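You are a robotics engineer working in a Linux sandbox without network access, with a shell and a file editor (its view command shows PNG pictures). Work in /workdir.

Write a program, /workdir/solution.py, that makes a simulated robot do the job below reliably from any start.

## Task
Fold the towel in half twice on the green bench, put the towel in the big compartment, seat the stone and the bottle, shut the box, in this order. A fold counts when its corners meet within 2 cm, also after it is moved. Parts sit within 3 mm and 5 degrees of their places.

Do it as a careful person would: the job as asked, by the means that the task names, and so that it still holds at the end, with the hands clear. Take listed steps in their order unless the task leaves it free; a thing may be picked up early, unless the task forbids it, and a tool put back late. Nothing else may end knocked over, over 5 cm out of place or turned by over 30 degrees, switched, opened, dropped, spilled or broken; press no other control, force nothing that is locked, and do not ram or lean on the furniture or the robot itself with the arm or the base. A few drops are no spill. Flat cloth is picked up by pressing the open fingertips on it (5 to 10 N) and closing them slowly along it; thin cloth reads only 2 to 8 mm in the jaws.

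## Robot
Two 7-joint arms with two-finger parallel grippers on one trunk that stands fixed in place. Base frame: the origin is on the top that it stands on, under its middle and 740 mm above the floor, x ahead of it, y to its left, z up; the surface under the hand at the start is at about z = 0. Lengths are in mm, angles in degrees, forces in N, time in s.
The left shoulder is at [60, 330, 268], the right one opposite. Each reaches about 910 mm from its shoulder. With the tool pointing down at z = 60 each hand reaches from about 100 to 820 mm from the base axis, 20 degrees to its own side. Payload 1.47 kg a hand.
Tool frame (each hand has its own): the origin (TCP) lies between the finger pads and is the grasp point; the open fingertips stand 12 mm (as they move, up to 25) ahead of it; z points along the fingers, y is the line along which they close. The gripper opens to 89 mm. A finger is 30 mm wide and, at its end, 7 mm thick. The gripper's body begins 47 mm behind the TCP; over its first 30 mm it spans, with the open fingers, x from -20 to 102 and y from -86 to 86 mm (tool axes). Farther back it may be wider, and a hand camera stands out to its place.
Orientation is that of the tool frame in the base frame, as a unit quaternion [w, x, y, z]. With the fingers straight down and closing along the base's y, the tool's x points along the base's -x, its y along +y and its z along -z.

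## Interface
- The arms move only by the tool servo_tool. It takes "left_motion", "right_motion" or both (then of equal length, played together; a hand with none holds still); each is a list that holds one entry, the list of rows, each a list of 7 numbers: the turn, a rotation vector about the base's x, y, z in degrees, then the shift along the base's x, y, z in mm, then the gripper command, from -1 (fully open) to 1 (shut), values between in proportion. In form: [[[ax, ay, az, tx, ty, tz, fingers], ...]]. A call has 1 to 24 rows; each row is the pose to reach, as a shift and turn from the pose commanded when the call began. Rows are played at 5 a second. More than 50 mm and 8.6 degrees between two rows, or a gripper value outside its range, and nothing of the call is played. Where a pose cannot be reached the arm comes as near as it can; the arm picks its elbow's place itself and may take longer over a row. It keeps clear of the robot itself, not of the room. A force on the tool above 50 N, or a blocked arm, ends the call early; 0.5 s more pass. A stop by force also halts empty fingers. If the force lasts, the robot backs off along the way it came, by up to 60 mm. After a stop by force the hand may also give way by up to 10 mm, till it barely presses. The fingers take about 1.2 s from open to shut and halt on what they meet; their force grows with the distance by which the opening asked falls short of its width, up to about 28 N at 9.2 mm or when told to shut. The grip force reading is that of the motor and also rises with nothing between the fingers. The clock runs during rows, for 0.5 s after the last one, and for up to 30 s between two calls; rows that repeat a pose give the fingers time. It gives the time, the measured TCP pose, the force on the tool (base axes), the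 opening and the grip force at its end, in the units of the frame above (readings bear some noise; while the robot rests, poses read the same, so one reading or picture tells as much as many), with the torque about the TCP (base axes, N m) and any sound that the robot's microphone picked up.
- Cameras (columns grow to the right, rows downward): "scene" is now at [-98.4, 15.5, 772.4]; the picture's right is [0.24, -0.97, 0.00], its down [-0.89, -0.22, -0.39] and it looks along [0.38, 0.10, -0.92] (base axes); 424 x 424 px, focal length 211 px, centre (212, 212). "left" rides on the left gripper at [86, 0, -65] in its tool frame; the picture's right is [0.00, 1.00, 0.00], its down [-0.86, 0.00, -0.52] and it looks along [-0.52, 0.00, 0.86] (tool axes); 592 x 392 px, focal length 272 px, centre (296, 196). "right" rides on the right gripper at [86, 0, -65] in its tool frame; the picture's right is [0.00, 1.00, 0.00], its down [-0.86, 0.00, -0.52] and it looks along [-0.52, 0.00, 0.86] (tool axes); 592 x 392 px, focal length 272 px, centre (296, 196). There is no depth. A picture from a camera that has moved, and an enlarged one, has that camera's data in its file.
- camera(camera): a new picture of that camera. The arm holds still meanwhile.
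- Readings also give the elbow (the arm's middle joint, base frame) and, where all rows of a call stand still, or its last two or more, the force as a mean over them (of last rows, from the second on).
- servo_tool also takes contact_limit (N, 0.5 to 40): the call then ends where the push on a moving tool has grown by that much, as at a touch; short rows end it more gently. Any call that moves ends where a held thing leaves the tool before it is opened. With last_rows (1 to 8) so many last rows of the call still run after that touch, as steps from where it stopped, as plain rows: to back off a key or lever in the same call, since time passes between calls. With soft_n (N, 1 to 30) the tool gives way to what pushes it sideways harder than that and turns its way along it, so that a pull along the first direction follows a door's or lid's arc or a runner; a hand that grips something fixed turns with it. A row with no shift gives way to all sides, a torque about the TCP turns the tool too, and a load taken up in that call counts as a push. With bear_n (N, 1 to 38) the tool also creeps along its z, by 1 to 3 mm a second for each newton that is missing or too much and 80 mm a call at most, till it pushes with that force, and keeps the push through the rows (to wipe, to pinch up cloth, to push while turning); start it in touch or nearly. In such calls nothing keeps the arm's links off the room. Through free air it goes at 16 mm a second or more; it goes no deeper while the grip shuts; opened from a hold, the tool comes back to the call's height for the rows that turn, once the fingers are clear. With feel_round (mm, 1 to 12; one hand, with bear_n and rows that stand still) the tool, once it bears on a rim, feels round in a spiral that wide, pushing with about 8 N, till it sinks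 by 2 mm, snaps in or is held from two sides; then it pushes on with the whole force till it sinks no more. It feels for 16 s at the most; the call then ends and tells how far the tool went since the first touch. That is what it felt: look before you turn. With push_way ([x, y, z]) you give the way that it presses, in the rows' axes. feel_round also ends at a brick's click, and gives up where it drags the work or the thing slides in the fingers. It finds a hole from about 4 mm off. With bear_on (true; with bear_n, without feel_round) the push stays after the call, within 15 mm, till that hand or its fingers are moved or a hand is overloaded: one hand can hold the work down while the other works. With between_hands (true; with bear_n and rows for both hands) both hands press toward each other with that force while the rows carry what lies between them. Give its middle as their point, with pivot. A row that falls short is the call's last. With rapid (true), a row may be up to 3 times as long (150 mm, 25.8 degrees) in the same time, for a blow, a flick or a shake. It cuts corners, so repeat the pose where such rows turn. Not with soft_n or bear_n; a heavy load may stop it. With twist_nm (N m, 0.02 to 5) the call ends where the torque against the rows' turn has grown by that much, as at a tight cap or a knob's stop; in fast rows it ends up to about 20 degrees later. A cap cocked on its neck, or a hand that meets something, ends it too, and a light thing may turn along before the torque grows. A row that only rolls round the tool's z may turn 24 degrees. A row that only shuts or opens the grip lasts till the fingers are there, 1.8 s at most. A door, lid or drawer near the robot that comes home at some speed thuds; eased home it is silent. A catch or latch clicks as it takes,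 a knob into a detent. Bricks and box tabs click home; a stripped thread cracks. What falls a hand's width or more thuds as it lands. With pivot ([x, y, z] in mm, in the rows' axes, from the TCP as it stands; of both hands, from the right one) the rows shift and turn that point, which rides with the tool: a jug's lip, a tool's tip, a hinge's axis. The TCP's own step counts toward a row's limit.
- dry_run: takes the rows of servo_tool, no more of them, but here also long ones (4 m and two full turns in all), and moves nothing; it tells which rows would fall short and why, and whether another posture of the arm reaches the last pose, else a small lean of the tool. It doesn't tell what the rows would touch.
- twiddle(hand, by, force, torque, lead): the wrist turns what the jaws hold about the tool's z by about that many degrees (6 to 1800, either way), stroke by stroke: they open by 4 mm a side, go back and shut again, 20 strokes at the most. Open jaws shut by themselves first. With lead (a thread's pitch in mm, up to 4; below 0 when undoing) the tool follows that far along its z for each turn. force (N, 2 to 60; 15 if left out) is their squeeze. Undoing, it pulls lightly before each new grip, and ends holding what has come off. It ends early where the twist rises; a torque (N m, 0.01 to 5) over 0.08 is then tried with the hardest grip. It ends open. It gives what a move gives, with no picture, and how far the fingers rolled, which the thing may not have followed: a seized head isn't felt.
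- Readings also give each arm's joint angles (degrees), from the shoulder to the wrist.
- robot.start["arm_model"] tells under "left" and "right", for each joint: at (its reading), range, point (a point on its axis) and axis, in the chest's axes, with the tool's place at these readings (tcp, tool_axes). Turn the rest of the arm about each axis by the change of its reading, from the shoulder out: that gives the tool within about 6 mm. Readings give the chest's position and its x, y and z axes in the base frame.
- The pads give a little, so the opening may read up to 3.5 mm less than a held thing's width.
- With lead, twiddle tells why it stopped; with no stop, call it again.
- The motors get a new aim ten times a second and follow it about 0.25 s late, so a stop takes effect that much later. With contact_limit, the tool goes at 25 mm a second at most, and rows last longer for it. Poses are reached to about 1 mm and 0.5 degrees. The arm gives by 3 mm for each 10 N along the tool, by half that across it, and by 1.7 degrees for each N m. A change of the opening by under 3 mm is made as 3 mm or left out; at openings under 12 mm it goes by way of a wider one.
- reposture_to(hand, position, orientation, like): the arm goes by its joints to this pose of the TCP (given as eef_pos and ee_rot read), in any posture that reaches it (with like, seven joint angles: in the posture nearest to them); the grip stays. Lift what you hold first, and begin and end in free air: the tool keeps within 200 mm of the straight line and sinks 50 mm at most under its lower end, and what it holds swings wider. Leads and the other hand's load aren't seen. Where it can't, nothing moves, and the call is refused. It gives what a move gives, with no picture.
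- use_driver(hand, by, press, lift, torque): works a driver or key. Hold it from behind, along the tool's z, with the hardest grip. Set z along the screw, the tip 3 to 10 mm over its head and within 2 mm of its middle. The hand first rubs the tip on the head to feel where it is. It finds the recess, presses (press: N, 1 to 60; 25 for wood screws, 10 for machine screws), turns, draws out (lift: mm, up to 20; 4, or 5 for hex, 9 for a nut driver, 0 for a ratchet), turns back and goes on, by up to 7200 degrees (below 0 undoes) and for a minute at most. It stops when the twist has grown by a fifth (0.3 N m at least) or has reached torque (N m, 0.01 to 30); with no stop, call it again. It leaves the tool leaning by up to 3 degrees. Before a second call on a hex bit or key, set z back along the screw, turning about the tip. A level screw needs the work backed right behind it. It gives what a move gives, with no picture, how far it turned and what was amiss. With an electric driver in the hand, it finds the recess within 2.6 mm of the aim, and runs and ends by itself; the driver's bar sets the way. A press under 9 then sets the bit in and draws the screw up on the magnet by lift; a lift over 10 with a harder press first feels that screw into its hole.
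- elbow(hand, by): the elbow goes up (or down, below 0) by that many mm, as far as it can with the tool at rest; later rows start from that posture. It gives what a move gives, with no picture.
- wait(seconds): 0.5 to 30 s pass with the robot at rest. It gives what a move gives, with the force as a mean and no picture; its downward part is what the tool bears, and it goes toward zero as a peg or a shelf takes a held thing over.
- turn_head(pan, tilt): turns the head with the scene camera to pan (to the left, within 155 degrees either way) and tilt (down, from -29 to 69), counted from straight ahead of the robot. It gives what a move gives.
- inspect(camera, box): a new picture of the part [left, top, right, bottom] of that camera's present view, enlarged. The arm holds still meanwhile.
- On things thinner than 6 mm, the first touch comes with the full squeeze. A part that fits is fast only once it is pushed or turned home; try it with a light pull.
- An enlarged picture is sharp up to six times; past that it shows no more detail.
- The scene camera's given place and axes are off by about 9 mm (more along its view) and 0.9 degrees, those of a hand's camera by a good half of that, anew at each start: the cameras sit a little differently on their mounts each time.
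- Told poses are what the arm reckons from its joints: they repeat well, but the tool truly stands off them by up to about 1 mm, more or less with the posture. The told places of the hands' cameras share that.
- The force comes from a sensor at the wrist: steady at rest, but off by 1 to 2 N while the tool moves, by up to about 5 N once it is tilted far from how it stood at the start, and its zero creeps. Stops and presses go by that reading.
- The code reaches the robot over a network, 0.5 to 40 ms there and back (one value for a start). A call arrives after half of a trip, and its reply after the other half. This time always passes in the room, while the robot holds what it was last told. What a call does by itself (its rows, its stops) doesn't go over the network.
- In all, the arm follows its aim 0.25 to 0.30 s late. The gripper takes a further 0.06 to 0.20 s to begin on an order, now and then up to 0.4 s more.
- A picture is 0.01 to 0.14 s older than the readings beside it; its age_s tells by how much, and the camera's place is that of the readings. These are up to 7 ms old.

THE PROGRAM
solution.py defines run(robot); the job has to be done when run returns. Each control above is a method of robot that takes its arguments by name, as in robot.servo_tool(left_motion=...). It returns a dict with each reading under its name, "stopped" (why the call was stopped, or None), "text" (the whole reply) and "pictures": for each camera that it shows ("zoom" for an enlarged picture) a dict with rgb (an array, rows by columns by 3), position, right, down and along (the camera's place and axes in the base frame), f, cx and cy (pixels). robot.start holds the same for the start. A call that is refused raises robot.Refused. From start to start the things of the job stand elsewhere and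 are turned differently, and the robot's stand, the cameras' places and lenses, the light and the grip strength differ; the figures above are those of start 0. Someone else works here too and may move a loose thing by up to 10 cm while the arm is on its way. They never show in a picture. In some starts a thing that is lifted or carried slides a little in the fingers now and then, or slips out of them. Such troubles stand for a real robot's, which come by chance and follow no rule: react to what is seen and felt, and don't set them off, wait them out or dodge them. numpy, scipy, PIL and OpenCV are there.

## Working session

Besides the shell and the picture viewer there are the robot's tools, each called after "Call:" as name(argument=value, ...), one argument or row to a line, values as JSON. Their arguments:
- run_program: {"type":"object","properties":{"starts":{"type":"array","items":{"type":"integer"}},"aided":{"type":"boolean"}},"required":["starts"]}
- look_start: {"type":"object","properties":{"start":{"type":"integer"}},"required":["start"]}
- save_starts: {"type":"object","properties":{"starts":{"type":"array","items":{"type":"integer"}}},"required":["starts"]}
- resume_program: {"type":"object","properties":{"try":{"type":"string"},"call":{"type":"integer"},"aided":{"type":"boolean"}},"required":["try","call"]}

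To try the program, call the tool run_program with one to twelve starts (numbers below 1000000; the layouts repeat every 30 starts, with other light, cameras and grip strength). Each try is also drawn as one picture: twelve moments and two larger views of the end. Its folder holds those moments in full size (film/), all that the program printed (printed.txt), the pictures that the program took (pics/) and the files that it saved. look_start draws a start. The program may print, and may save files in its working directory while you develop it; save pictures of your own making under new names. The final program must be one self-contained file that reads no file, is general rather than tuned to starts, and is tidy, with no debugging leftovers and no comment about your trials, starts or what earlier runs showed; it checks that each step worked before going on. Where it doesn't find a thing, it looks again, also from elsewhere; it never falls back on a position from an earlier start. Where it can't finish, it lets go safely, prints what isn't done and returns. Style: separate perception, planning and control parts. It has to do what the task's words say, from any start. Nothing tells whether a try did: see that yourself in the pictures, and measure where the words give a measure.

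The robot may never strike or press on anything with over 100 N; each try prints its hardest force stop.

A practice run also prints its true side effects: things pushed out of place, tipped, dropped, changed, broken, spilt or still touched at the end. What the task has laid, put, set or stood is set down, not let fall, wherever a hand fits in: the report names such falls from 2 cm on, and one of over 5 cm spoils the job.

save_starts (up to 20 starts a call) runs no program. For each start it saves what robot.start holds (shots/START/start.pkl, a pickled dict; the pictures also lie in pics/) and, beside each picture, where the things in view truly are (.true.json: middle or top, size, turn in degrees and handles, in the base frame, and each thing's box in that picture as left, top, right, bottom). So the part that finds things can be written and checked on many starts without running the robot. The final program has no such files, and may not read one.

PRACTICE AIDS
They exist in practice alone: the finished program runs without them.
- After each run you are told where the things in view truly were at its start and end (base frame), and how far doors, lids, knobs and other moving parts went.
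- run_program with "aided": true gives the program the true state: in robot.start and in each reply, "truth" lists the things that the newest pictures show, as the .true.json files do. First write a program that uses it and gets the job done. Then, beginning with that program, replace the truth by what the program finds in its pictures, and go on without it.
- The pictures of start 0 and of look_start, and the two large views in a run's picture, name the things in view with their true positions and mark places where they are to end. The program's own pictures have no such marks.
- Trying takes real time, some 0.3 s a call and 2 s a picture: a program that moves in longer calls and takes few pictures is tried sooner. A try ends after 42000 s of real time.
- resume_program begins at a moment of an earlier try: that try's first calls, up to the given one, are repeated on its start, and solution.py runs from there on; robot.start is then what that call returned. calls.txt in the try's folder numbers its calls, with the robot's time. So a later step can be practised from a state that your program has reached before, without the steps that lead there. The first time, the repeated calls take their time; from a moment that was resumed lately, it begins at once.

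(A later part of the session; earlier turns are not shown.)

View /workdir/dev/m.png

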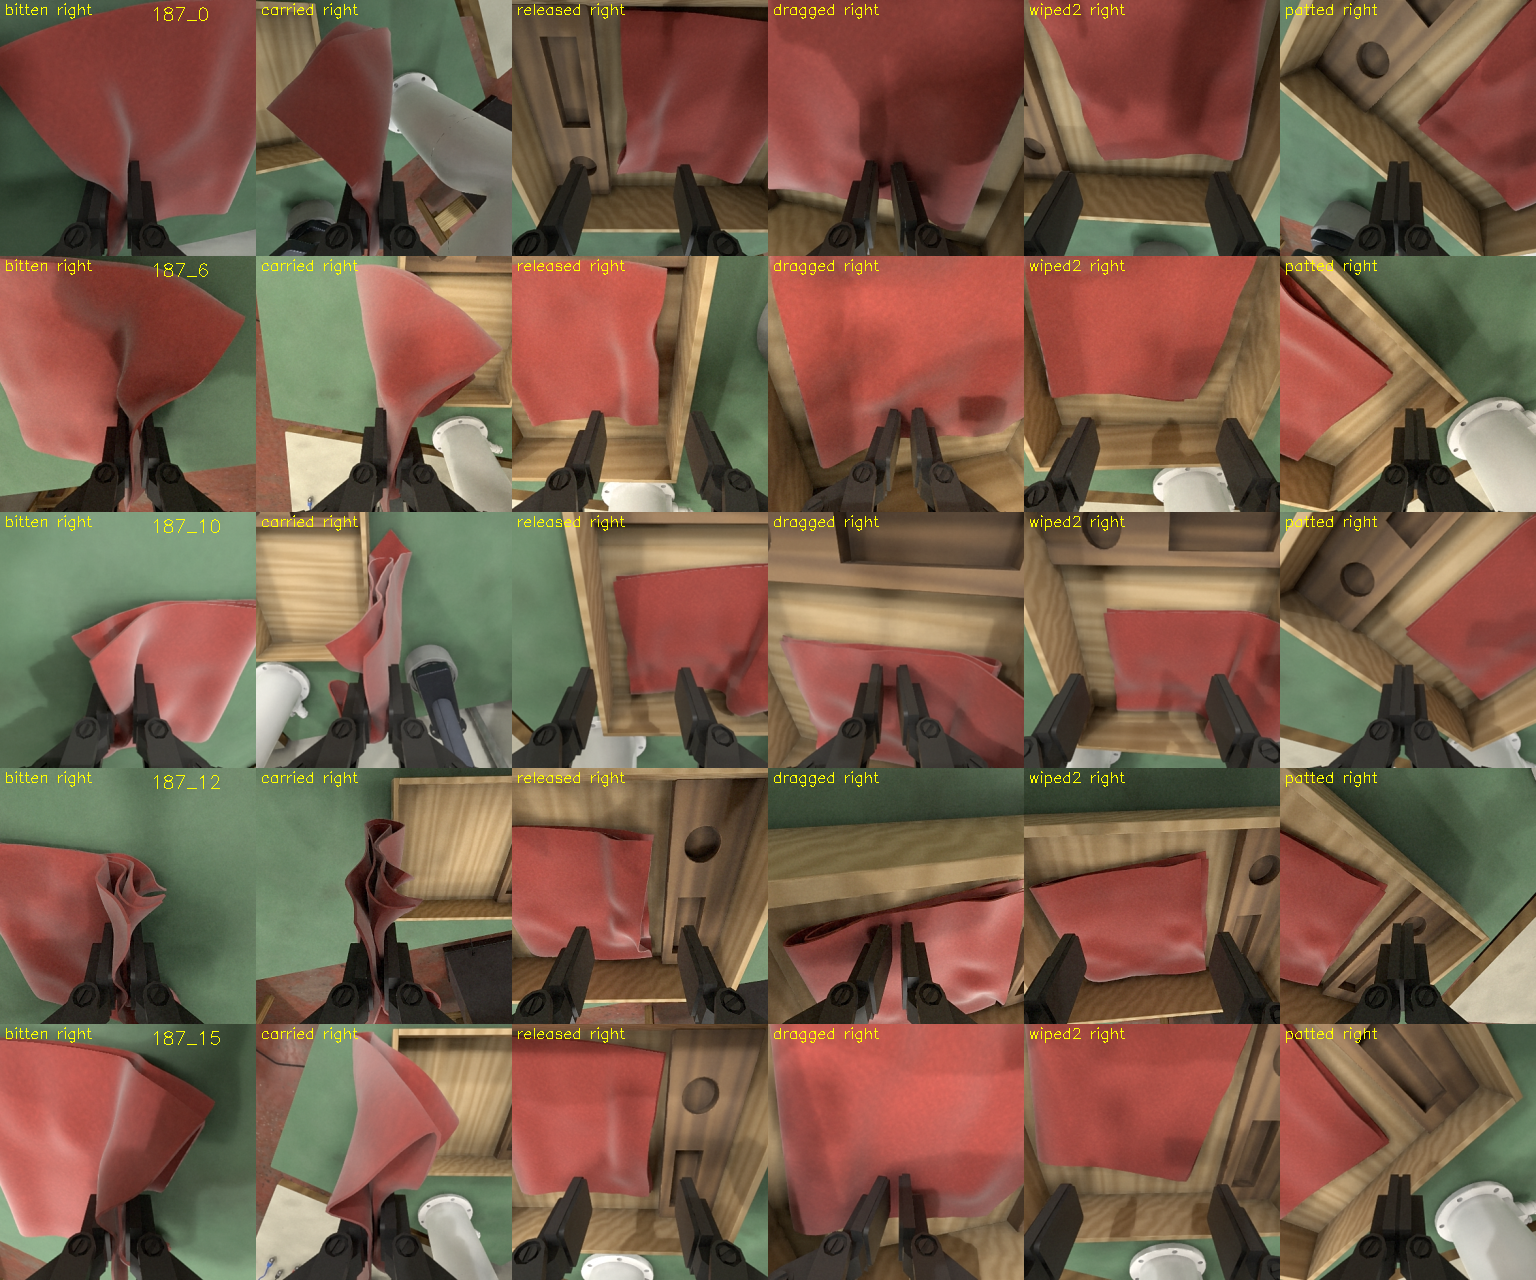

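```bash
cd /workdir && cp -r src src_v6 && cat dev/ed.py dev/build.py && grep -n "def with_open_box" -A12 src/*.py | cut -d- -f3- && grep -n "STOW\|TIPS_DEPTH\|square_corner\|edge_ahead" src/*.py | cut -c1-60
```

```text
def sub(path, old, new):
    path='/workdir/src/'+path if '/' not in path else path
    s=open(path).read(); assert s.count(old)==1, (path, old[:60], s.count(old)); open(path,'w').write(s.replace(old,new))
def between(path, start, end, new):
    path='/workdir/src/'+path if '/' not in path else path
    s=open(path).read(); assert s.count(start)==1,(path,start,s.count(start)); i=s.index(start); j=s.index(end,i+1) if end else len(s)
    open(path,'w').write(s[:i]+new+s[j:])
import glob,sys
src=''.join(open(f).read() for f in sorted(glob.glob('/workdir/src/[a-z]_*.py')))
open('/workdir/dev/lib.py','w').write(src)
if len(sys.argv)>1:
    extra='' if sys.argv[1]=='final' else ''.join('\n\n'+open(f).read() for f in sys.argv[1:])
    open('/workdir/solution.py','w').write(src+extra)
src/f_route.py:14:    def with_open_box(self):
        """The same room with the four walls of the box in place of its whole body."""
        if "box" not in self.prisms:
            return self
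        box = self.prisms["box"]
        length, width = box.size
        sides = [((end * (length - BOX_WALL) / 2, 0), (BOX_WALL, width)) for end in (-1, 1)]
        sides += [((0, end * (width - BOX_WALL) / 2), (length, BOX_WALL)) for end in (-1, 1)]
        walls = {index: Rect(box.outward(middle), box.yaw, size, box.height) for index, (middle, size) in enumerate(sides)}
        return replace(self, prisms={**self.without("box").prisms, **walls})

    def clearance(self, points):
        """How far points on the bench lie from its edge and from all that stands on it."""
src/d_towel.py:146:    def edge_ahead(self, frame, lane):
src/d_towel.py:155:    def square_corner(self, guess):
src/d_towel.py:157:        ahead = [self.edge_ahead(placed(p
src/g_strokes.py:15:BITE_DEPTH, CORNER_ROOM, TIPS_DEPTH = 15
src/g_strokes.py:161:STOW, SHIFT = Stroke("stow", (0.0,), HA
src/g_strokes.py:239:    return Hold(STOW, [placed(tips, TIP
src/g_strokes.py:277:        return [stowing_hold(towel.squa
src/g_strokes.py:278:    tips = {end: towel.square_corner(pl
src/g_strokes.py:280:    return [replace(hold, bites=[placed
src/g_strokes.py:436:        if stroke is STOW:
src/j_folder.py:262:        tips = self._see(hand).square_co
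src/j_folder.py:269:            slid = -self._see(hand).edge
src/j_folder.py:281:        station = placed(np.r_[self._see
src/j_folder.py:291:        self._release(STOW)
src/j_folder.py:294:        return STOW, course.station
src/k_job.py:11:        if folder.stroke is STOW:
```

```bash
cd /workdir && cat > /tmp/p1.py <<'E'
import sys; sys.path.insert(0,'/workdir/dev'); from ed import *
D,G,J,K='d_towel.py','g_strokes.py','j_folder.py','k_job.py'
between(D,'    """The towel as some views show it from above.','        cover = ndimage.binary_opening','''    """The towel as some views show it from above. Its outline, at the height `level`, runs anticlockwise with a point every millimetre."""

    def __init__(self, views, bench, level=1.5, ground="bench"):
        self.views = views
        grid = Grid(bench.centre, np.ptp(bench.corners(), axis=0) / 2, 1.25)
        bare, cover = (np.any([grid.show(view, view.material(name), level) > 0.5 for view in views], axis=0) for name in (ground, "towel"))
''')
sub('b_view.py','''        if name == "wood":
''','''        if name == "box":
            return (red > 0.2) & (yellow > -0.08) & ~self.material("towel")
        if name == "wood":
''')
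between(D,'    def edge_ahead(','    def is_seen_by','''    def edge(self, frame, lanes):
        """The points, in a frame, at which the cloth begins ahead of it and between two lines to its left."""
        points = self.seen_from(frame)
        facing = np.abs(wrap(self.inward(np.arange(len(points)), 6) - frame[2])) < 50
        chosen = self.free & facing & (points[:, 1] > min(lanes)) & (points[:, 1] < max(lanes))
        if chosen.sum() < 8:
            raise Trouble("an edge of the towel is not where it should be")
        return points[chosen]

    def square_corner(self, guess):
        """The frame at which the outermost edges of the layers would meet; like the `guess`, it faces into the cloth between them."""
        for _ in range(2):
            ahead = [np.percentile(self.edge(placed(guess, 0.0, 0.0, 45 * side), (-5 * side, -65 * side)) @ (1, -0.05 * side), 15) for side in (1, -1)]
            guess = placed(guess, (ahead[0] + ahead[1]) / np.sqrt(2), (ahead[0] - ahead[1]) / np.sqrt(2))
        return guess

    def overlaps(self, prism):
        return (prism.distance(self.outline) < -10).sum() > 40

''')
sub(G,'''# the flip, bites one end and lays it on the other, and the stow takes all four tips to the
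# box. A spread draws the towel out when no corner lies free; a shift slides it under pressed
# fingertips. The frame of a bite faces the way the jaws close, into the cloth. A jaw's state
# is its frame, then its height and its tilt.
''','''# the flip, bites one end and lays it on the other, and the stow bites all four layers there
# and takes them to the box. A spread draws the towel out when no corner lies free or a fold
# is spoilt; a shift slides it under pressed fingertips. The frame of a bite faces the way the
# jaws close, into the cloth. The twice folded towel is a stack; its frame lies at its four tips
# and faces the second fold. A jaw's state is its frame, then its height and its tilt.
''')
sub(G,'BITE_DEPTH, CORNER_ROOM, TIPS_DEPTH = 15.0, 70.0, 26.0','BITE_DEPTH, CORNER_ROOM, STACK_BITE = 15.0, 70.0, (25.0, 65.0)')
sub(G,'FLIP_AIM = (7.0, 5.0)\n','')
sub(G,'"stow": Rub(88.0, 0.0, 0.0, 0.0, 10.0)','"stow": Rub(70.0, 0.0, 0.55, 4.0, 8.0)')
sub(G,'WIPE, PAT = Rub(14.0, 88.0, 0.5, 5.0, 4.0), Rub(0.0, 0.0, 0.0, 0.0, 3.0)','WIPES = {"flip": Rub(14.0, 88.0, 0.5, 5.0, 7.0), "stow": Rub(14.0, 80.0, -0.5, -5.0, 6.0)}\nPAT = Rub(0.0, 0.0, 0.0, -3.2, 3.0)')
sub(G,'return (175.0, 270.0), (170.0, 200.0), (110.0, 135.0), (40.0, 100.0), (-30.0, 60.0), (-70.0, 12.0)','return (185.0, 215.0), (180.0, 150.0), (132.0, 108.0), (85.0, 72.0), (LAY + 11.0, 36.0), (LAY, 14.0)')
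sub(G,'((0.0, -25.0, 80.0), (0.0, -90.0, 165.0), (0.0, -120.0, 270.0)) if','((60.0, 0.0, 55.0), (115.0, 0.0, 95.0), (115.0, 0.0, 215.0)) if')
between(G,'        """How wide the jaws open and how far they go back','    @property\n    def sheet','''        """How wide the jaws open to let go, and how far they go back and up meanwhile."""
        return {"flip": FLIP_RELEASE, "stow": (56.0, 28.0, 70.0), "halve": (14.0, 0.0, 0.0)}.get(self.kind, (58.0, 29.0, 0.0))

''')
sub(G,'placed(stations, along, offset, 90.0 * (self.kind == "stow")) for','placed(stations, along, offset) for')
sub(G,'return placed(station, 0.0 if self.kind == "stow" else self.sheet.centre[0])[:2]','return placed(station, self.sheet.centre[0], np.mean(self.offsets))[:2]')
sub(G,'135 * self.side) if self.kind == "flip" else placed(station, -102.0)]','135 * self.side) if self.kind == "flip" else placed(station, 0.0, 0.0, 45 * self.side)]')
sub(G,'return [stowing_hold(*self.tips(frames))]','return [stowing_hold(*self.tips(frames), -self.side)]')
sub(G,'STOW, SHIFT = Stroke("stow", (0.0,), HALF_SIDE), Stroke("shift"','SHIFT = Stroke("shift"')
between(G,'def stowing_hold','def plucking_holds','''def stowing_hold(tips, side):
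    """`tips` faces from the four tips along the diagonal of a stack that has its cloth on the left (side 1) or right."""
    depth, offset = STACK_BITE[0], side * STACK_BITE[1]
    return Hold(Stroke("stow", (offset,), HALF_SIDE), [placed(placed(tips, 0.0, 0.0, -45 * side), depth, offset)])


def stack_at(bite, stroke):
    return placed(bite, -STACK_BITE[0], -stroke.offsets[0])


''')
between(G,'def plucking_holds','def unfolding_holds','''def plucking_holds(towel, cost=0.0):
    """Holds on the top layer alone, by which the towel falls open however it is folded."""
    points = [point for point in towel.prism.lattice(36) if towel.depth_inside(point) > 25] or [towel.prism.centre]
    return [Hold(SPREAD, [np.r_[point, facing]], cost) for point in points for facing in range(0, 360, 45)]


''')
sub(G,'plucking_holds([point for point in towel.prism.lattice(40) if towel.depth_inside(point) > 25], 160.0)','plucking_holds(towel, 160.0)')
sub(G,'135 * stroke.side)))]\n    tips =','135 * stroke.side)), -stroke.side)]\n    tips =')
sub(G,'towel.edge_ahead(bite, 15.0) + BITE_DEPTH','np.median(towel.edge(bite, (-15, 15))[:, 0]) + BITE_DEPTH')
sub(G,'''        elif self.stroke is SHIFT:
            spots +=''','''        elif self.stroke.kind == "stow":
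            spots.append(stack_at(self.carry[0][0], self.stroke)[:2] + 50 * ring)
        elif self.stroke is SHIFT:
            spots +=''')
between(G,'        if stroke is STOW:','        frames = np.array(list(itertools.product(range(0, 680','''        if stroke.kind == "stow":
            middles = np.array([(*self.compartment.centre, self.compartment.yaw + turned) for turned in range(0, 360, 90)])
            return placed(middles, -64.0, -68.0 * stroke.side), np.full(4, 99.0), np.zeros(4)
''')
sub(G,'self.box, self.room = box, room.with_open_box()','self.compartment, self.room = compartment_of(box), room.with_open_box()')
sub(G,'class StrokePlanner:','''def compartment_of(box):
    return replace(COMPARTMENT, centre=box.pose.outward(at_height(COMPARTMENT.centre, 0.0))[:2], yaw=box.yaw)


class StrokePlanner:''')
sub(G,'''            self.stations[stroke, stance] = frames, tightness(margins) + onward,''','''            if stroke.kind == "stow" and len(frames):
                onward = self._passing(stance, [(placed(frames, 12.0, stroke.side * aside), height, -12.0, 3.0) for aside, height in ((4, 12), (-25, 75))])
            self.stations[stroke, stance] = frames, tightness(margins) + onward,''')
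sub(G,'''        return states, tightness(margin) + laying''','''        feeling = self._passing(stance, [(placed(stack_at(hold.bites[0], stroke), -12.0), 0.0, -12.0, 3.0)]) / 2 if stroke.kind == "stow" else 0.0
        return states, tightness(margin) + laying + feeling''')
sub(G,'''        start = np.r_[towel.prism.centre, hold.bites[0][2]]
''','''        if towel.overlaps(self.box):
            return
        start = np.r_[towel.prism.centre, hold.bites[0][2]]
''')
sub(G,'self.compartment, self.room = compartment_of(box), room','self.box, self.compartment, self.room = box.prism, compartment_of(box), room')

sub(J,'''"""Handles the towel. `stroke` is the last one that laid it down, at the frame `station`."""
''','''"""Handles the towel. `stroke` is the last one that laid it down, at the frame `station`; that is None once its folds are spoilt."""

    FOUR_LAYERS, TIP_REACHES = (3.9, 8.0), ((14.5, 14.5), (18.5, 9.0), (9.0, 18.5))
''')
between(J,'    def _touch(self','    def _level','''    def _touch(self, frames, rub, floor=0.0):
        """Brings the fingertips down on the cloth. Returns the force and the moment on the hand just before."""
        self._glide([rub.state(frames, rub.first, floor + 44.0)], 20.0, settle=3)
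        idle = self.arms.load(self.hands[0])
        self._glide([rub.state(frames, rub.first, floor + 4.0)], 6.0, contact_limit=6.0)
        if (self.arms.pose(self.hands[0]).point - self.stance[0].pose(self.state[0], rub.first).point)[2] > 14:
            raise Trouble("the fingers met something under the towel")
        return idle

''')
between(J,'    def _rub(self','    def _aim_pinch','''    def _rub(self, frames, rub, floor=0.0):
        self._play([rub.state(frames, opening, floor + 4.0) for opening in rub.openings], rub.openings, bear_n=rub.force)

    def _hover(self, frame, rub, height):
        self._glide([rub.state(frame[None], rub.first, height)], 30.0)
        self._play([self.state], [rub.first])

    def _wipe(self, frame, rub, floor=0.0):
        """Pins the cloth with one finger and strokes it flat with the other."""
        self._hover(frame, rub, 70.0)
        self._touch(frame[None], rub, floor + 2.0)
        self._rub(frame[None], rub, floor + 2.0)
        self._glide([self._at_height(90.0)], 20.0)

    def _feel(self, frame, floor):
        """Pats a spot with the shut fingertips. Returns how far over the height `floor` they come to rest."""
        over = PAT.state(frame[None], 0.0, floor + 24.0)
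        self._glide([PAT.state(frame[None], 0.0, self.state[0, 3]), over], 20.0, settle=2)
        self._glide([self._at_height(floor + 4.0)], 6.0, contact_limit=4.0)
        self._play([self._at_height(self._tip_height())] * 7, bear_n=PAT.force)
        height = self._tip_height() - floor
        self._glide([over], 20.0)
        return height

    def _find_stack(self, stroke, guess, floor):
        """Looks at the four tips from over the cloth. Returns the stack's frame."""
        self._hover(placed(guess, 0.0, 75.0 * stroke.side * (self.stance[0].side != stroke.side)), PAT, 95.0)
        towel = Towel([self.eyes.look(self.hands[0])], self.place.bench, floor + 3.0, "box" if floor else "bench")
        return placed(towel.square_corner(*stroke.tips(guess)), 0.0, 0.0, -45 * stroke.side)

    def _check_tips(self, stroke, stack, floor, bare):
        """Feels whether all four layers reach to the stack's corner. `bare` is what the fingers felt without cloth."""
        tw("tips", stack)
        layers = [self._feel(placed(stack, ahead - 7.0, stroke.side * (aside - 15.0)), floor) - bare for ahead, aside in self.TIP_REACHES]
        self._glide([self._at_height(90.0)], 20.0); peek2("felt", self); tw("felt", stack); note("FELT", stroke.side, bare, *layers)
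        meet = any(self.FOUR_LAYERS[0] < thickness < self.FOUR_LAYERS[1] for thickness in layers)
        self._glide([self._at_height(90.0)], 20.0)
        if not meet:
            self.station = None
            raise Trouble("the corners of the towel do not meet")

    def _aim_stow(self, course):
        """Checks both folds before the stack is taken up. Returns the frames for the bite."""
        stroke, guess = course.stroke, stack_at(course.carry[0][0], course.stroke)
        stack = self._find_stack(stroke, guess, 0.0)
        if norm(stack - guess) > 12:
            raise Trouble("the towel is not where it was")
        self._check_tips(stroke, stack, 0.0, self._feel(placed(stack, -16.0), 0.0))
        bite = stroke.frames(stack, STACK_BITE[0])[0]
        self._hover(bite, BITES["stow"], 75.0)
        return placed(bite, np.median(self._see(self.hands[0]).edge(bite, (-15, 15))[:, 0]) + STACK_BITE[0])[None]

''')
sub(J,'''        frames = self._aim_pinch(course) if course.meeting else course.carry[0][:, :3]
''','''        aim = {"pinch": self._aim_pinch, "stow": self._aim_stow}.get(course.stroke.kind)
        frames = aim(course) if aim else course.carry[0][:, :3]
''')
sub(J,'''            peek2("bitten", self); tw("bitten", frames[0])
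''','''            if course.stroke.kind == "stow" and arms.width(jaw.hand) > 9.5:
                note("CHEW", arms.width(jaw.hand))
                self._play([self.state] * 6, [arms.width(jaw.hand) + 7] * 2 + [0.0] * 4)
            peek2("bitten", self); tw("bitten", frames[0])
''')
sub(J,'self.station = self.stroke and moved(self.station, start, course.station)','self.station = None if self.station is None else moved(self.station, start, course.station)')
between(J,'        (opening, back), parts = stroke.release','    def _lift','''        (opening, back, up), parts = stroke.release, np.linspace(0, 1, 11)[1:]
        rises = np.abs(np.sin(np.radians(self.state[0, 4]))) * opening / 2 * parts + up * parts ** 1.7
        self._play([np.c_[placed(self.state, -back * part), self.state[:, 3:] + (rise, 0.0)] for part, rise in zip(parts, rises)], opening * parts)
        self._glide([self._at_height(85.0)], 15.0)

''')
sub(J,'''        self._glide(course.carry[12 if course.stroke.kind == "flip" else 1:], 32.0, settle=2)
''','''        else:
            self.station = None
        if course.stroke.kind == "stow":
            self._glide(course.carry[1:3], 32.0, settle=3); peek2("paged", self); tw("paged", course.carry[0][0])
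        self._glide(course.carry[{"flip": 12, "stow": 3}.get(course.stroke.kind, 1):], 32.0, settle=2)
''')
between(J,'    def _hover(self, frame, rub):','    def let_go','''    def _flip(self, course):
        """Lays the held end on the other one, as far from its tips as it was bitten, and wipes it flat."""
        stroke, hand = course.stroke, self.hands[0]
        self._check_grip()
        end = np.r_[self._see(hand).square_corner(*stroke.tips(course.station))[:2], course.station[2]]
        short, (_, height, tilt) = (course.carry[0][0, :2] - course.station[:2]) @ direction(end[2]) + 29.0, stroke.way[-1]
        self._glide([stroke.state(placed(end, 0.0, -3.0 * stroke.side), -short - back, height + up, tilt) for back, up in ((15, 28), (0, 0))], 14.0, settle=1)
        self._check_grip()
        peek2("landed", self); tw("landed", end)
        self._release(stroke)
        peek2("released", self); tw("released", end)
        self._wipe(placed(end, -85.0, 45.0 * stroke.side), WIPES["flip"])
        peek2("flipped", self); tw("wiped", end)
        return stroke, placed(end, -stroke.length)

    def _stow(self, course):
        """Lays the stack in the box, draws it to its place, wipes it flat and checks its corners."""
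        stroke, station = course.stroke, course.station
        self._check_grip()
        peek2("carried", self); tw("carried", self.state[0])
        self._glide(course.lay, 16.0, settle=1)
        self._release(stroke)
        stack = self._find_stack(stroke, station, BOX_FLOOR)
        peek2("loosed", self); tw("loosed", station)
        if norm(stack - station) > 45:
            raise Trouble("the towel did not come down flat")
        if norm(stack - station) > DRAG_FROM:
            start, goal = (stroke.frames(frame, 70.0)[0] for frame in (stack, station))
            self._hover(start, PAT, 70.0)
            self._touch(start[None], PAT, BOX_FLOOR + 4.0)
            self._play([self._at_height(self._tip_height())] * 6, bear_n=2.0)
            self.state = self._at_height(self._tip_height())
            self._glide([PAT.state(goal[None], 0.0, self.state[0, 3])], 4.0, settle=1, bear_n=2.0)
            self._glide([self._at_height(50.0)], 20.0)
        self._wipe(placed(station, 83.0, 45.0 * stroke.side), WIPES["stow"], BOX_FLOOR)
        stack = self._find_stack(stroke, station, BOX_FLOOR)
        self._check_tips(stroke, stack, BOX_FLOOR, self._feel(placed(station, 12.0, -29.5 * stroke.side), HULLS["box"][:, 2].max()))
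        return stroke, station

''')
between(J,'    def find_holds','    def make','''    @property
    def stowed(self):
        return self.station is not None and self.stroke.kind == "stow"

    def check_inside(self):
        """Looks whether all of the towel lies in the compartment."""
        place = self.place
        compartment = compartment_of(place.measure("box"))
        towel = Towel([place.look_at(at_height(compartment.centre, 20.0))], place.bench, BOX_FLOOR + 5.0)
        note("INSIDE", compartment.distance(towel.outline).max(), towel.area)
        if compartment.distance(towel.outline).max() > 10:
            self.station = None

    def find_holds(self):
        """Looks at the towel. Returns the holds that take it further: to the next fold if the last one is good."""
        place, kind = self.place, self.stroke and self.stroke.kind
        near, self.middle = self.middle, None
        towel = place.find_towel(near)
        if towel.overlaps(place.things["box"].prism):
            self.planner = StrokePlanner(place.room, place.remeasure("box"))
            return plucking_holds(towel)
        holds = folded_holds(towel, self.stroke, self.station) if self.station is not None and kind in ("halve", "flip") else []
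        return holds or (plucking_holds(towel) if kind == "flip" else unfolding_holds(towel))

''')
sub(J,'self.planner = StrokePlanner(place.room, place.remeasure("box"))','place.look_round(place.things["box"])\n            self.planner = StrokePlanner(place.room, place.things["box"])')
s=open('/workdir/src/h_control.py').read().replace('_look_round','look_round'); open('/workdir/src/h_control.py','w').write(s)
between(K,'    for _ in range(30):','    raise Trouble("its folds','''    for _ in range(48):
        persist(lambda: folder.make(folder.find_holds()), 8)
        if folder.stowed:
            place.towel = None
            persist(folder.check_inside, 3)
        if folder.stowed:
            return
''')
E
python3 /tmp/p1.py && cat > dev/e73.py <<'E'
FLIP_RELEASE = (50., 0., 0.) if START % 4 in (0, 3) else (50., 8., 50.)
LAY, DRAG_FROM = (30., 5.) if START in (0, 2, 3, 6, 7, 12) else (47., 12.)
LIMIT = 1250
E
cat > dev/nop.py <<'E'
def _seat2(p, name): raise TimeoutError
Packer.seat = _seat2
E
sed -i "s/stroke and (placed(station, stroke.length) if stroke.kind == 'flip' else station))/None if station is None else (placed(station, stroke.length) if stroke.kind == 'flip' else station))/" dev/cloth.py
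sh dev/b.sh dev/cloth.py dev/nop.py dev/var.py dev/e73.py && python3 dev/chk.py; cat > dev/t7.py <<'E'
import sys,glob,re,pickle,numpy as np
sys.path.insert(0,'/workdir/dev'); import lib; from lib import *
lib.LAY=30.; lib.FLIP_RELEASE=(50,0,0); lib.note=lambda *a:0
np.set_printoptions(precision=1,suppress=True,linewidth=200)
for d in sorted(glob.glob('/workdir/runs/187_start*')):
    L=[int(l[1:].split()[0]) for l in open(d+'/log.txt') if 'TOWEL seen flip' in l]
    if not L: continue
    S=pickle.load(open(f'{d}/s{L[0]:03d}.pkl','rb')); bench=Rect(**S['bench']); things={n:Thing(n,Pose(**p)) for n,p in S['things'].items()}
    def get(c):
        v=pickle.load(open(f'{d}/v{c:03d}.pkl','rb'))
        return np.array([t for t in v['truth'] if t['name']=='towel'][0]['own_corners']),View(v['pic'],v['mount']),v
    T=Towel([get(c)[1] for c in S['views']],bench); p,n=S['wall']
    room=Room(bench,[(p+20*n,n)],{k:t.prism for k,t in things.items()},[]); P=StrokePlanner(room,things['box'])
    H=folded_holds(T,Stroke(**S['stroke'][0]),S['stroke'][1]); h=H[0]
    c=next(P.courses(H,T,{},0))
    o=[]
    for tag in ('released','wiped2'):
        l=[l for l in open(d+'/log.txt') if 'TOWEL '+tag in l][-1]; K,V,_=get(int(l[1:].split()[0]))
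        st=np.array([l for l in open(d+'/log.txt') if "COURSE Stroke(kind='stow'" in l][0].split(']] [')[1].strip('] \n').split(),float); s=h.stroke.side
        Tb=Towel([V],bench,9.,'box'); R=Rect(st[:2],st[2],(0,0)); k=R.inward(K)*[1,s]
        try: o.append(R.inward(Tb.square_corner(placed(st,-70,-60*s,45*s)))*[1,s]-k.min(0))
        except Trouble: o.append(None)
    print(d[-7:],[P._workable(h.stroke,s)[1] for s in h.stroke.stances],c.stroke.kind,round(c.cost,1),*o)
E
python3 dev/t7.py | sed 's/array//g; s/, dtype=float64//g'
```

```text
_start0 [([ inf, 12.4,  8. ]), ([ inf, 12.1,  8. ]), ([inf, inf]), ([ 8., inf])] shift 16.4 [ -0.1 -20.5] [-8.  -3.1]
start10 [([22.5,  inf,  7.5]), ([22.5,  inf,  7.5]), ([8.]), ([ 8., inf])] stow 10.9 [ 2.4 -3.3] [ 0.4 -0.2]
start12 [([8.8, inf, inf]), ([8.8, 8.8, inf]), ([8.8, 8.8, inf, 8.1]), ([8.8, 8. , inf])] stow 11.4 [ 2.1 -2.7] [-2.4  2.9]
start14 [([]), ([]), ([ inf,  8.8,  9.7, 12.5]), ([ inf,  inf,  9.7, 12.3])] stow 13.1 [  0.8 -14.4] [-14.6   1.7]
start15 [([inf, 8.8]), ([inf, inf]), ([8.8, 9.5, inf]), ([ 8.8, 10.5,  inf])] stow 12.2 [ 1.  -6.6] [-10.2   0.9]
_start2 [([ inf, 16.1,  8. ]), ([inf, 8. , 5.3]), ([ inf, 12.7,  8. ,  5.3]), ([8.8, inf, 5.3])] stow 8.7 [ 2.6 -2.3] [-4.   1.6]
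_start3 [([8. , 8.8, 8.8, 5.3]), ([8. , 8.8, 8.8, 5.3]), ([8. , 8.8, 5.7]), ([8.8, 8.8, 5.7])] stow 9.1 [  0.5 -26.9] [-7.2 -3. ]
_start4 [([inf, inf]), ([ 8., inf]), ([inf, 9.5, 8. ]), ([inf, inf,  8.])] stow 12.3 [ 4.7 -6.3] [2.2 1.6]
_start6 [([ 8., inf]), ([inf, inf, inf]), ([8.2, inf]), ([inf])] stow 11.4 [ -0.3 -14.8] [-6.9  4.6]
_start7 [([9.7]), ([9.7]), ([inf, 7.7]), ([inf, 7.7])] stow 11.1 [ -1.1 -13. ] [-3.7  3.1]
_start8 [([20.8,  8.8,  inf]), ([8.8, 8.8, inf]), ([ 8.8, 19.6,  inf,  6.5]), ([ 8.8, 15.8,  6.5])] stow 9.9 [ 0.2 -2.3] [-2.2  1.5]
```

```bash
cd /workdir && ls src dev | head -150 && wc -l src/*.py && cat dev/e73.py dev/cloth.py dev/nop.py dev/var.py dev/b.sh
```

```text
dev:
__pycache__
air.py
air0.py
all.py
b.sh
bite.py
bite2.py
build.py
calib.py
calib2.py
calib3.py
calib4.py
cat.py
chk.py
cloth.py
colors.py
course9.pkl
cs.py
cu.py
data
e1.py
e10.py
e11.py
e12.py
e2.py
e20.py
e21.py
e22.py
e23.py
e24.py
e3.py
e30.py
e31.py
e32.py
e33.py
e34.py
e35.py
e36.py
e37.py
e38.py
e39.py
e4.py
e40.py
e41.py
e42.py
e43.py
e44.py
e45.py
e46.py
e47.py
e48.py
e49.py
e5.py
e50.py
e51.py
e52.py
e53.py
e54.py
e55.py
e6.py
e60.py
e61.py
e62.py
e63.py
e64.py
e65.py
e66.py
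e67.py
e68.py
e69.py
e7.py
e70.py
e71.py
e72.py
e73.py
e8.py
e9.py
ed.py
edge1.py
en.py
fa.py
fake.py
feas.py
fl.py
fp.py
fs.py
heap.py
hk.py
ho.py
hooks.py
iklog.pkl
iktest.py
kn.py
last.sh
lg.sh
lib.py
logs.sh
m.png
m1.png
m2.png
maps.png
maps.py
maps2.py
mont.py
nop.py
off.py
ortho.py
p1.py
p2.py
pe.py
pl1.py
queue.json
res.py
rigid.py
sa.py
sc1.py
seen.py
sh.py
show.py
side.py
space.py
st1.py
st2.py
st3.py
stow.py
survey.py
survey0.png
survey1.png
sv.py
t1.py
t2.py
t3.py
t4.py
t5.py
t6.py
t7.py
tail.py
towels.png
tr0.py
tr1.py
tr2.py
tr3.py
truth.py
tw0.py
tw1.py
tw2.py
var.py
views.py
vs.py
   251 src/a_head.py
   105 src/b_view.py
   285 src/c_edges.py
   195 src/d_towel.py
   142 src/e_arm.py
    99 src/f_route.py
   142 src/g_parts.py
   622 src/g_strokes.py
   404 src/h_control.py
   191 src/i_parts.py
   123 src/i_unfurl.py
   399 src/j_folder.py
    34 src/k_job.py
  2992 total
FLIP_RELEASE = (50., 0., 0.) if START % 4 in (0, 3) else (50., 8., 50.)
LAY, DRAG_FROM = (30., 5.) if START in (0, 2, 3, 6, 7, 12) else (47., 12.)
LIMIT = 1250
_view0 = Eyes._view
def _view1(s, *a): v = _view0(s, *a); v.call = _S['calls']; return v
Eyes._view = _view1
HIST = []; LIMIT = 2400
_w0 = Workplace.__init__
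def _w1(s, robot): _w0(s, robot if isinstance(robot, Spy) else Spy(robot)); _S['place'] = s
Workplace.__init__ = _w1
def _init(s, *a): Exception.__init__(s, *a); note('TROUBLE', *a); HIST.append('!' + str(a[0]).replace('the ', '').replace('towel', 'T')[:26])
Trouble.__init__ = _init
_find0, _make0, _seat0 = Folder.find_holds, Folder.make, Packer.seat
def _find1(f):
    holds = _find0(f); stroke, station = f.stroke, f.station
    keep(f.place, stroke, station, views=[v.call for v in f.place.towel.views])
    D = tw('seen ' + (stroke.kind if stroke else ''), None if station is None else (placed(station, stroke.length) if stroke.kind == 'flip' else station))
    if D and HIST and HIST[-1] in ('halve', 'flip'): HIST.append(D[1] if stroke is HALVE else D[5])
    if time.time() - _S['t0'] > LIMIT: raise TimeoutError
    return holds
def _make1(f, holds):
    n = f.shifts_made; _make0(f, holds); HIST.append('shift' if f.shifts_made > n else f.stroke.kind)
def _seat1(p, name): _seat0(p, name); HIST.append(name)
Folder.find_holds, Folder.make, Packer.seat = _find1, _make1, _seat1
_run0 = run
def run(robot):
    try: _run0(robot)
    except TimeoutError: pass
    except Exception: note(traceback.format_exc()); print(traceback.format_exc()[-300:])
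    print(*HIST, (tw('end') or [0])[-1], round((time.time() - _S['t0']) / 60), 'min', sep='|')
def _seat2(p, name): raise TimeoutError
Packer.seat = _seat2
import os
START = int(os.getcwd().split('start')[-1].split('/')[0]) if 'start' in os.getcwd() else -1
python3 dev/build.py dev/tail.py dev/hooks.py "$@"
```

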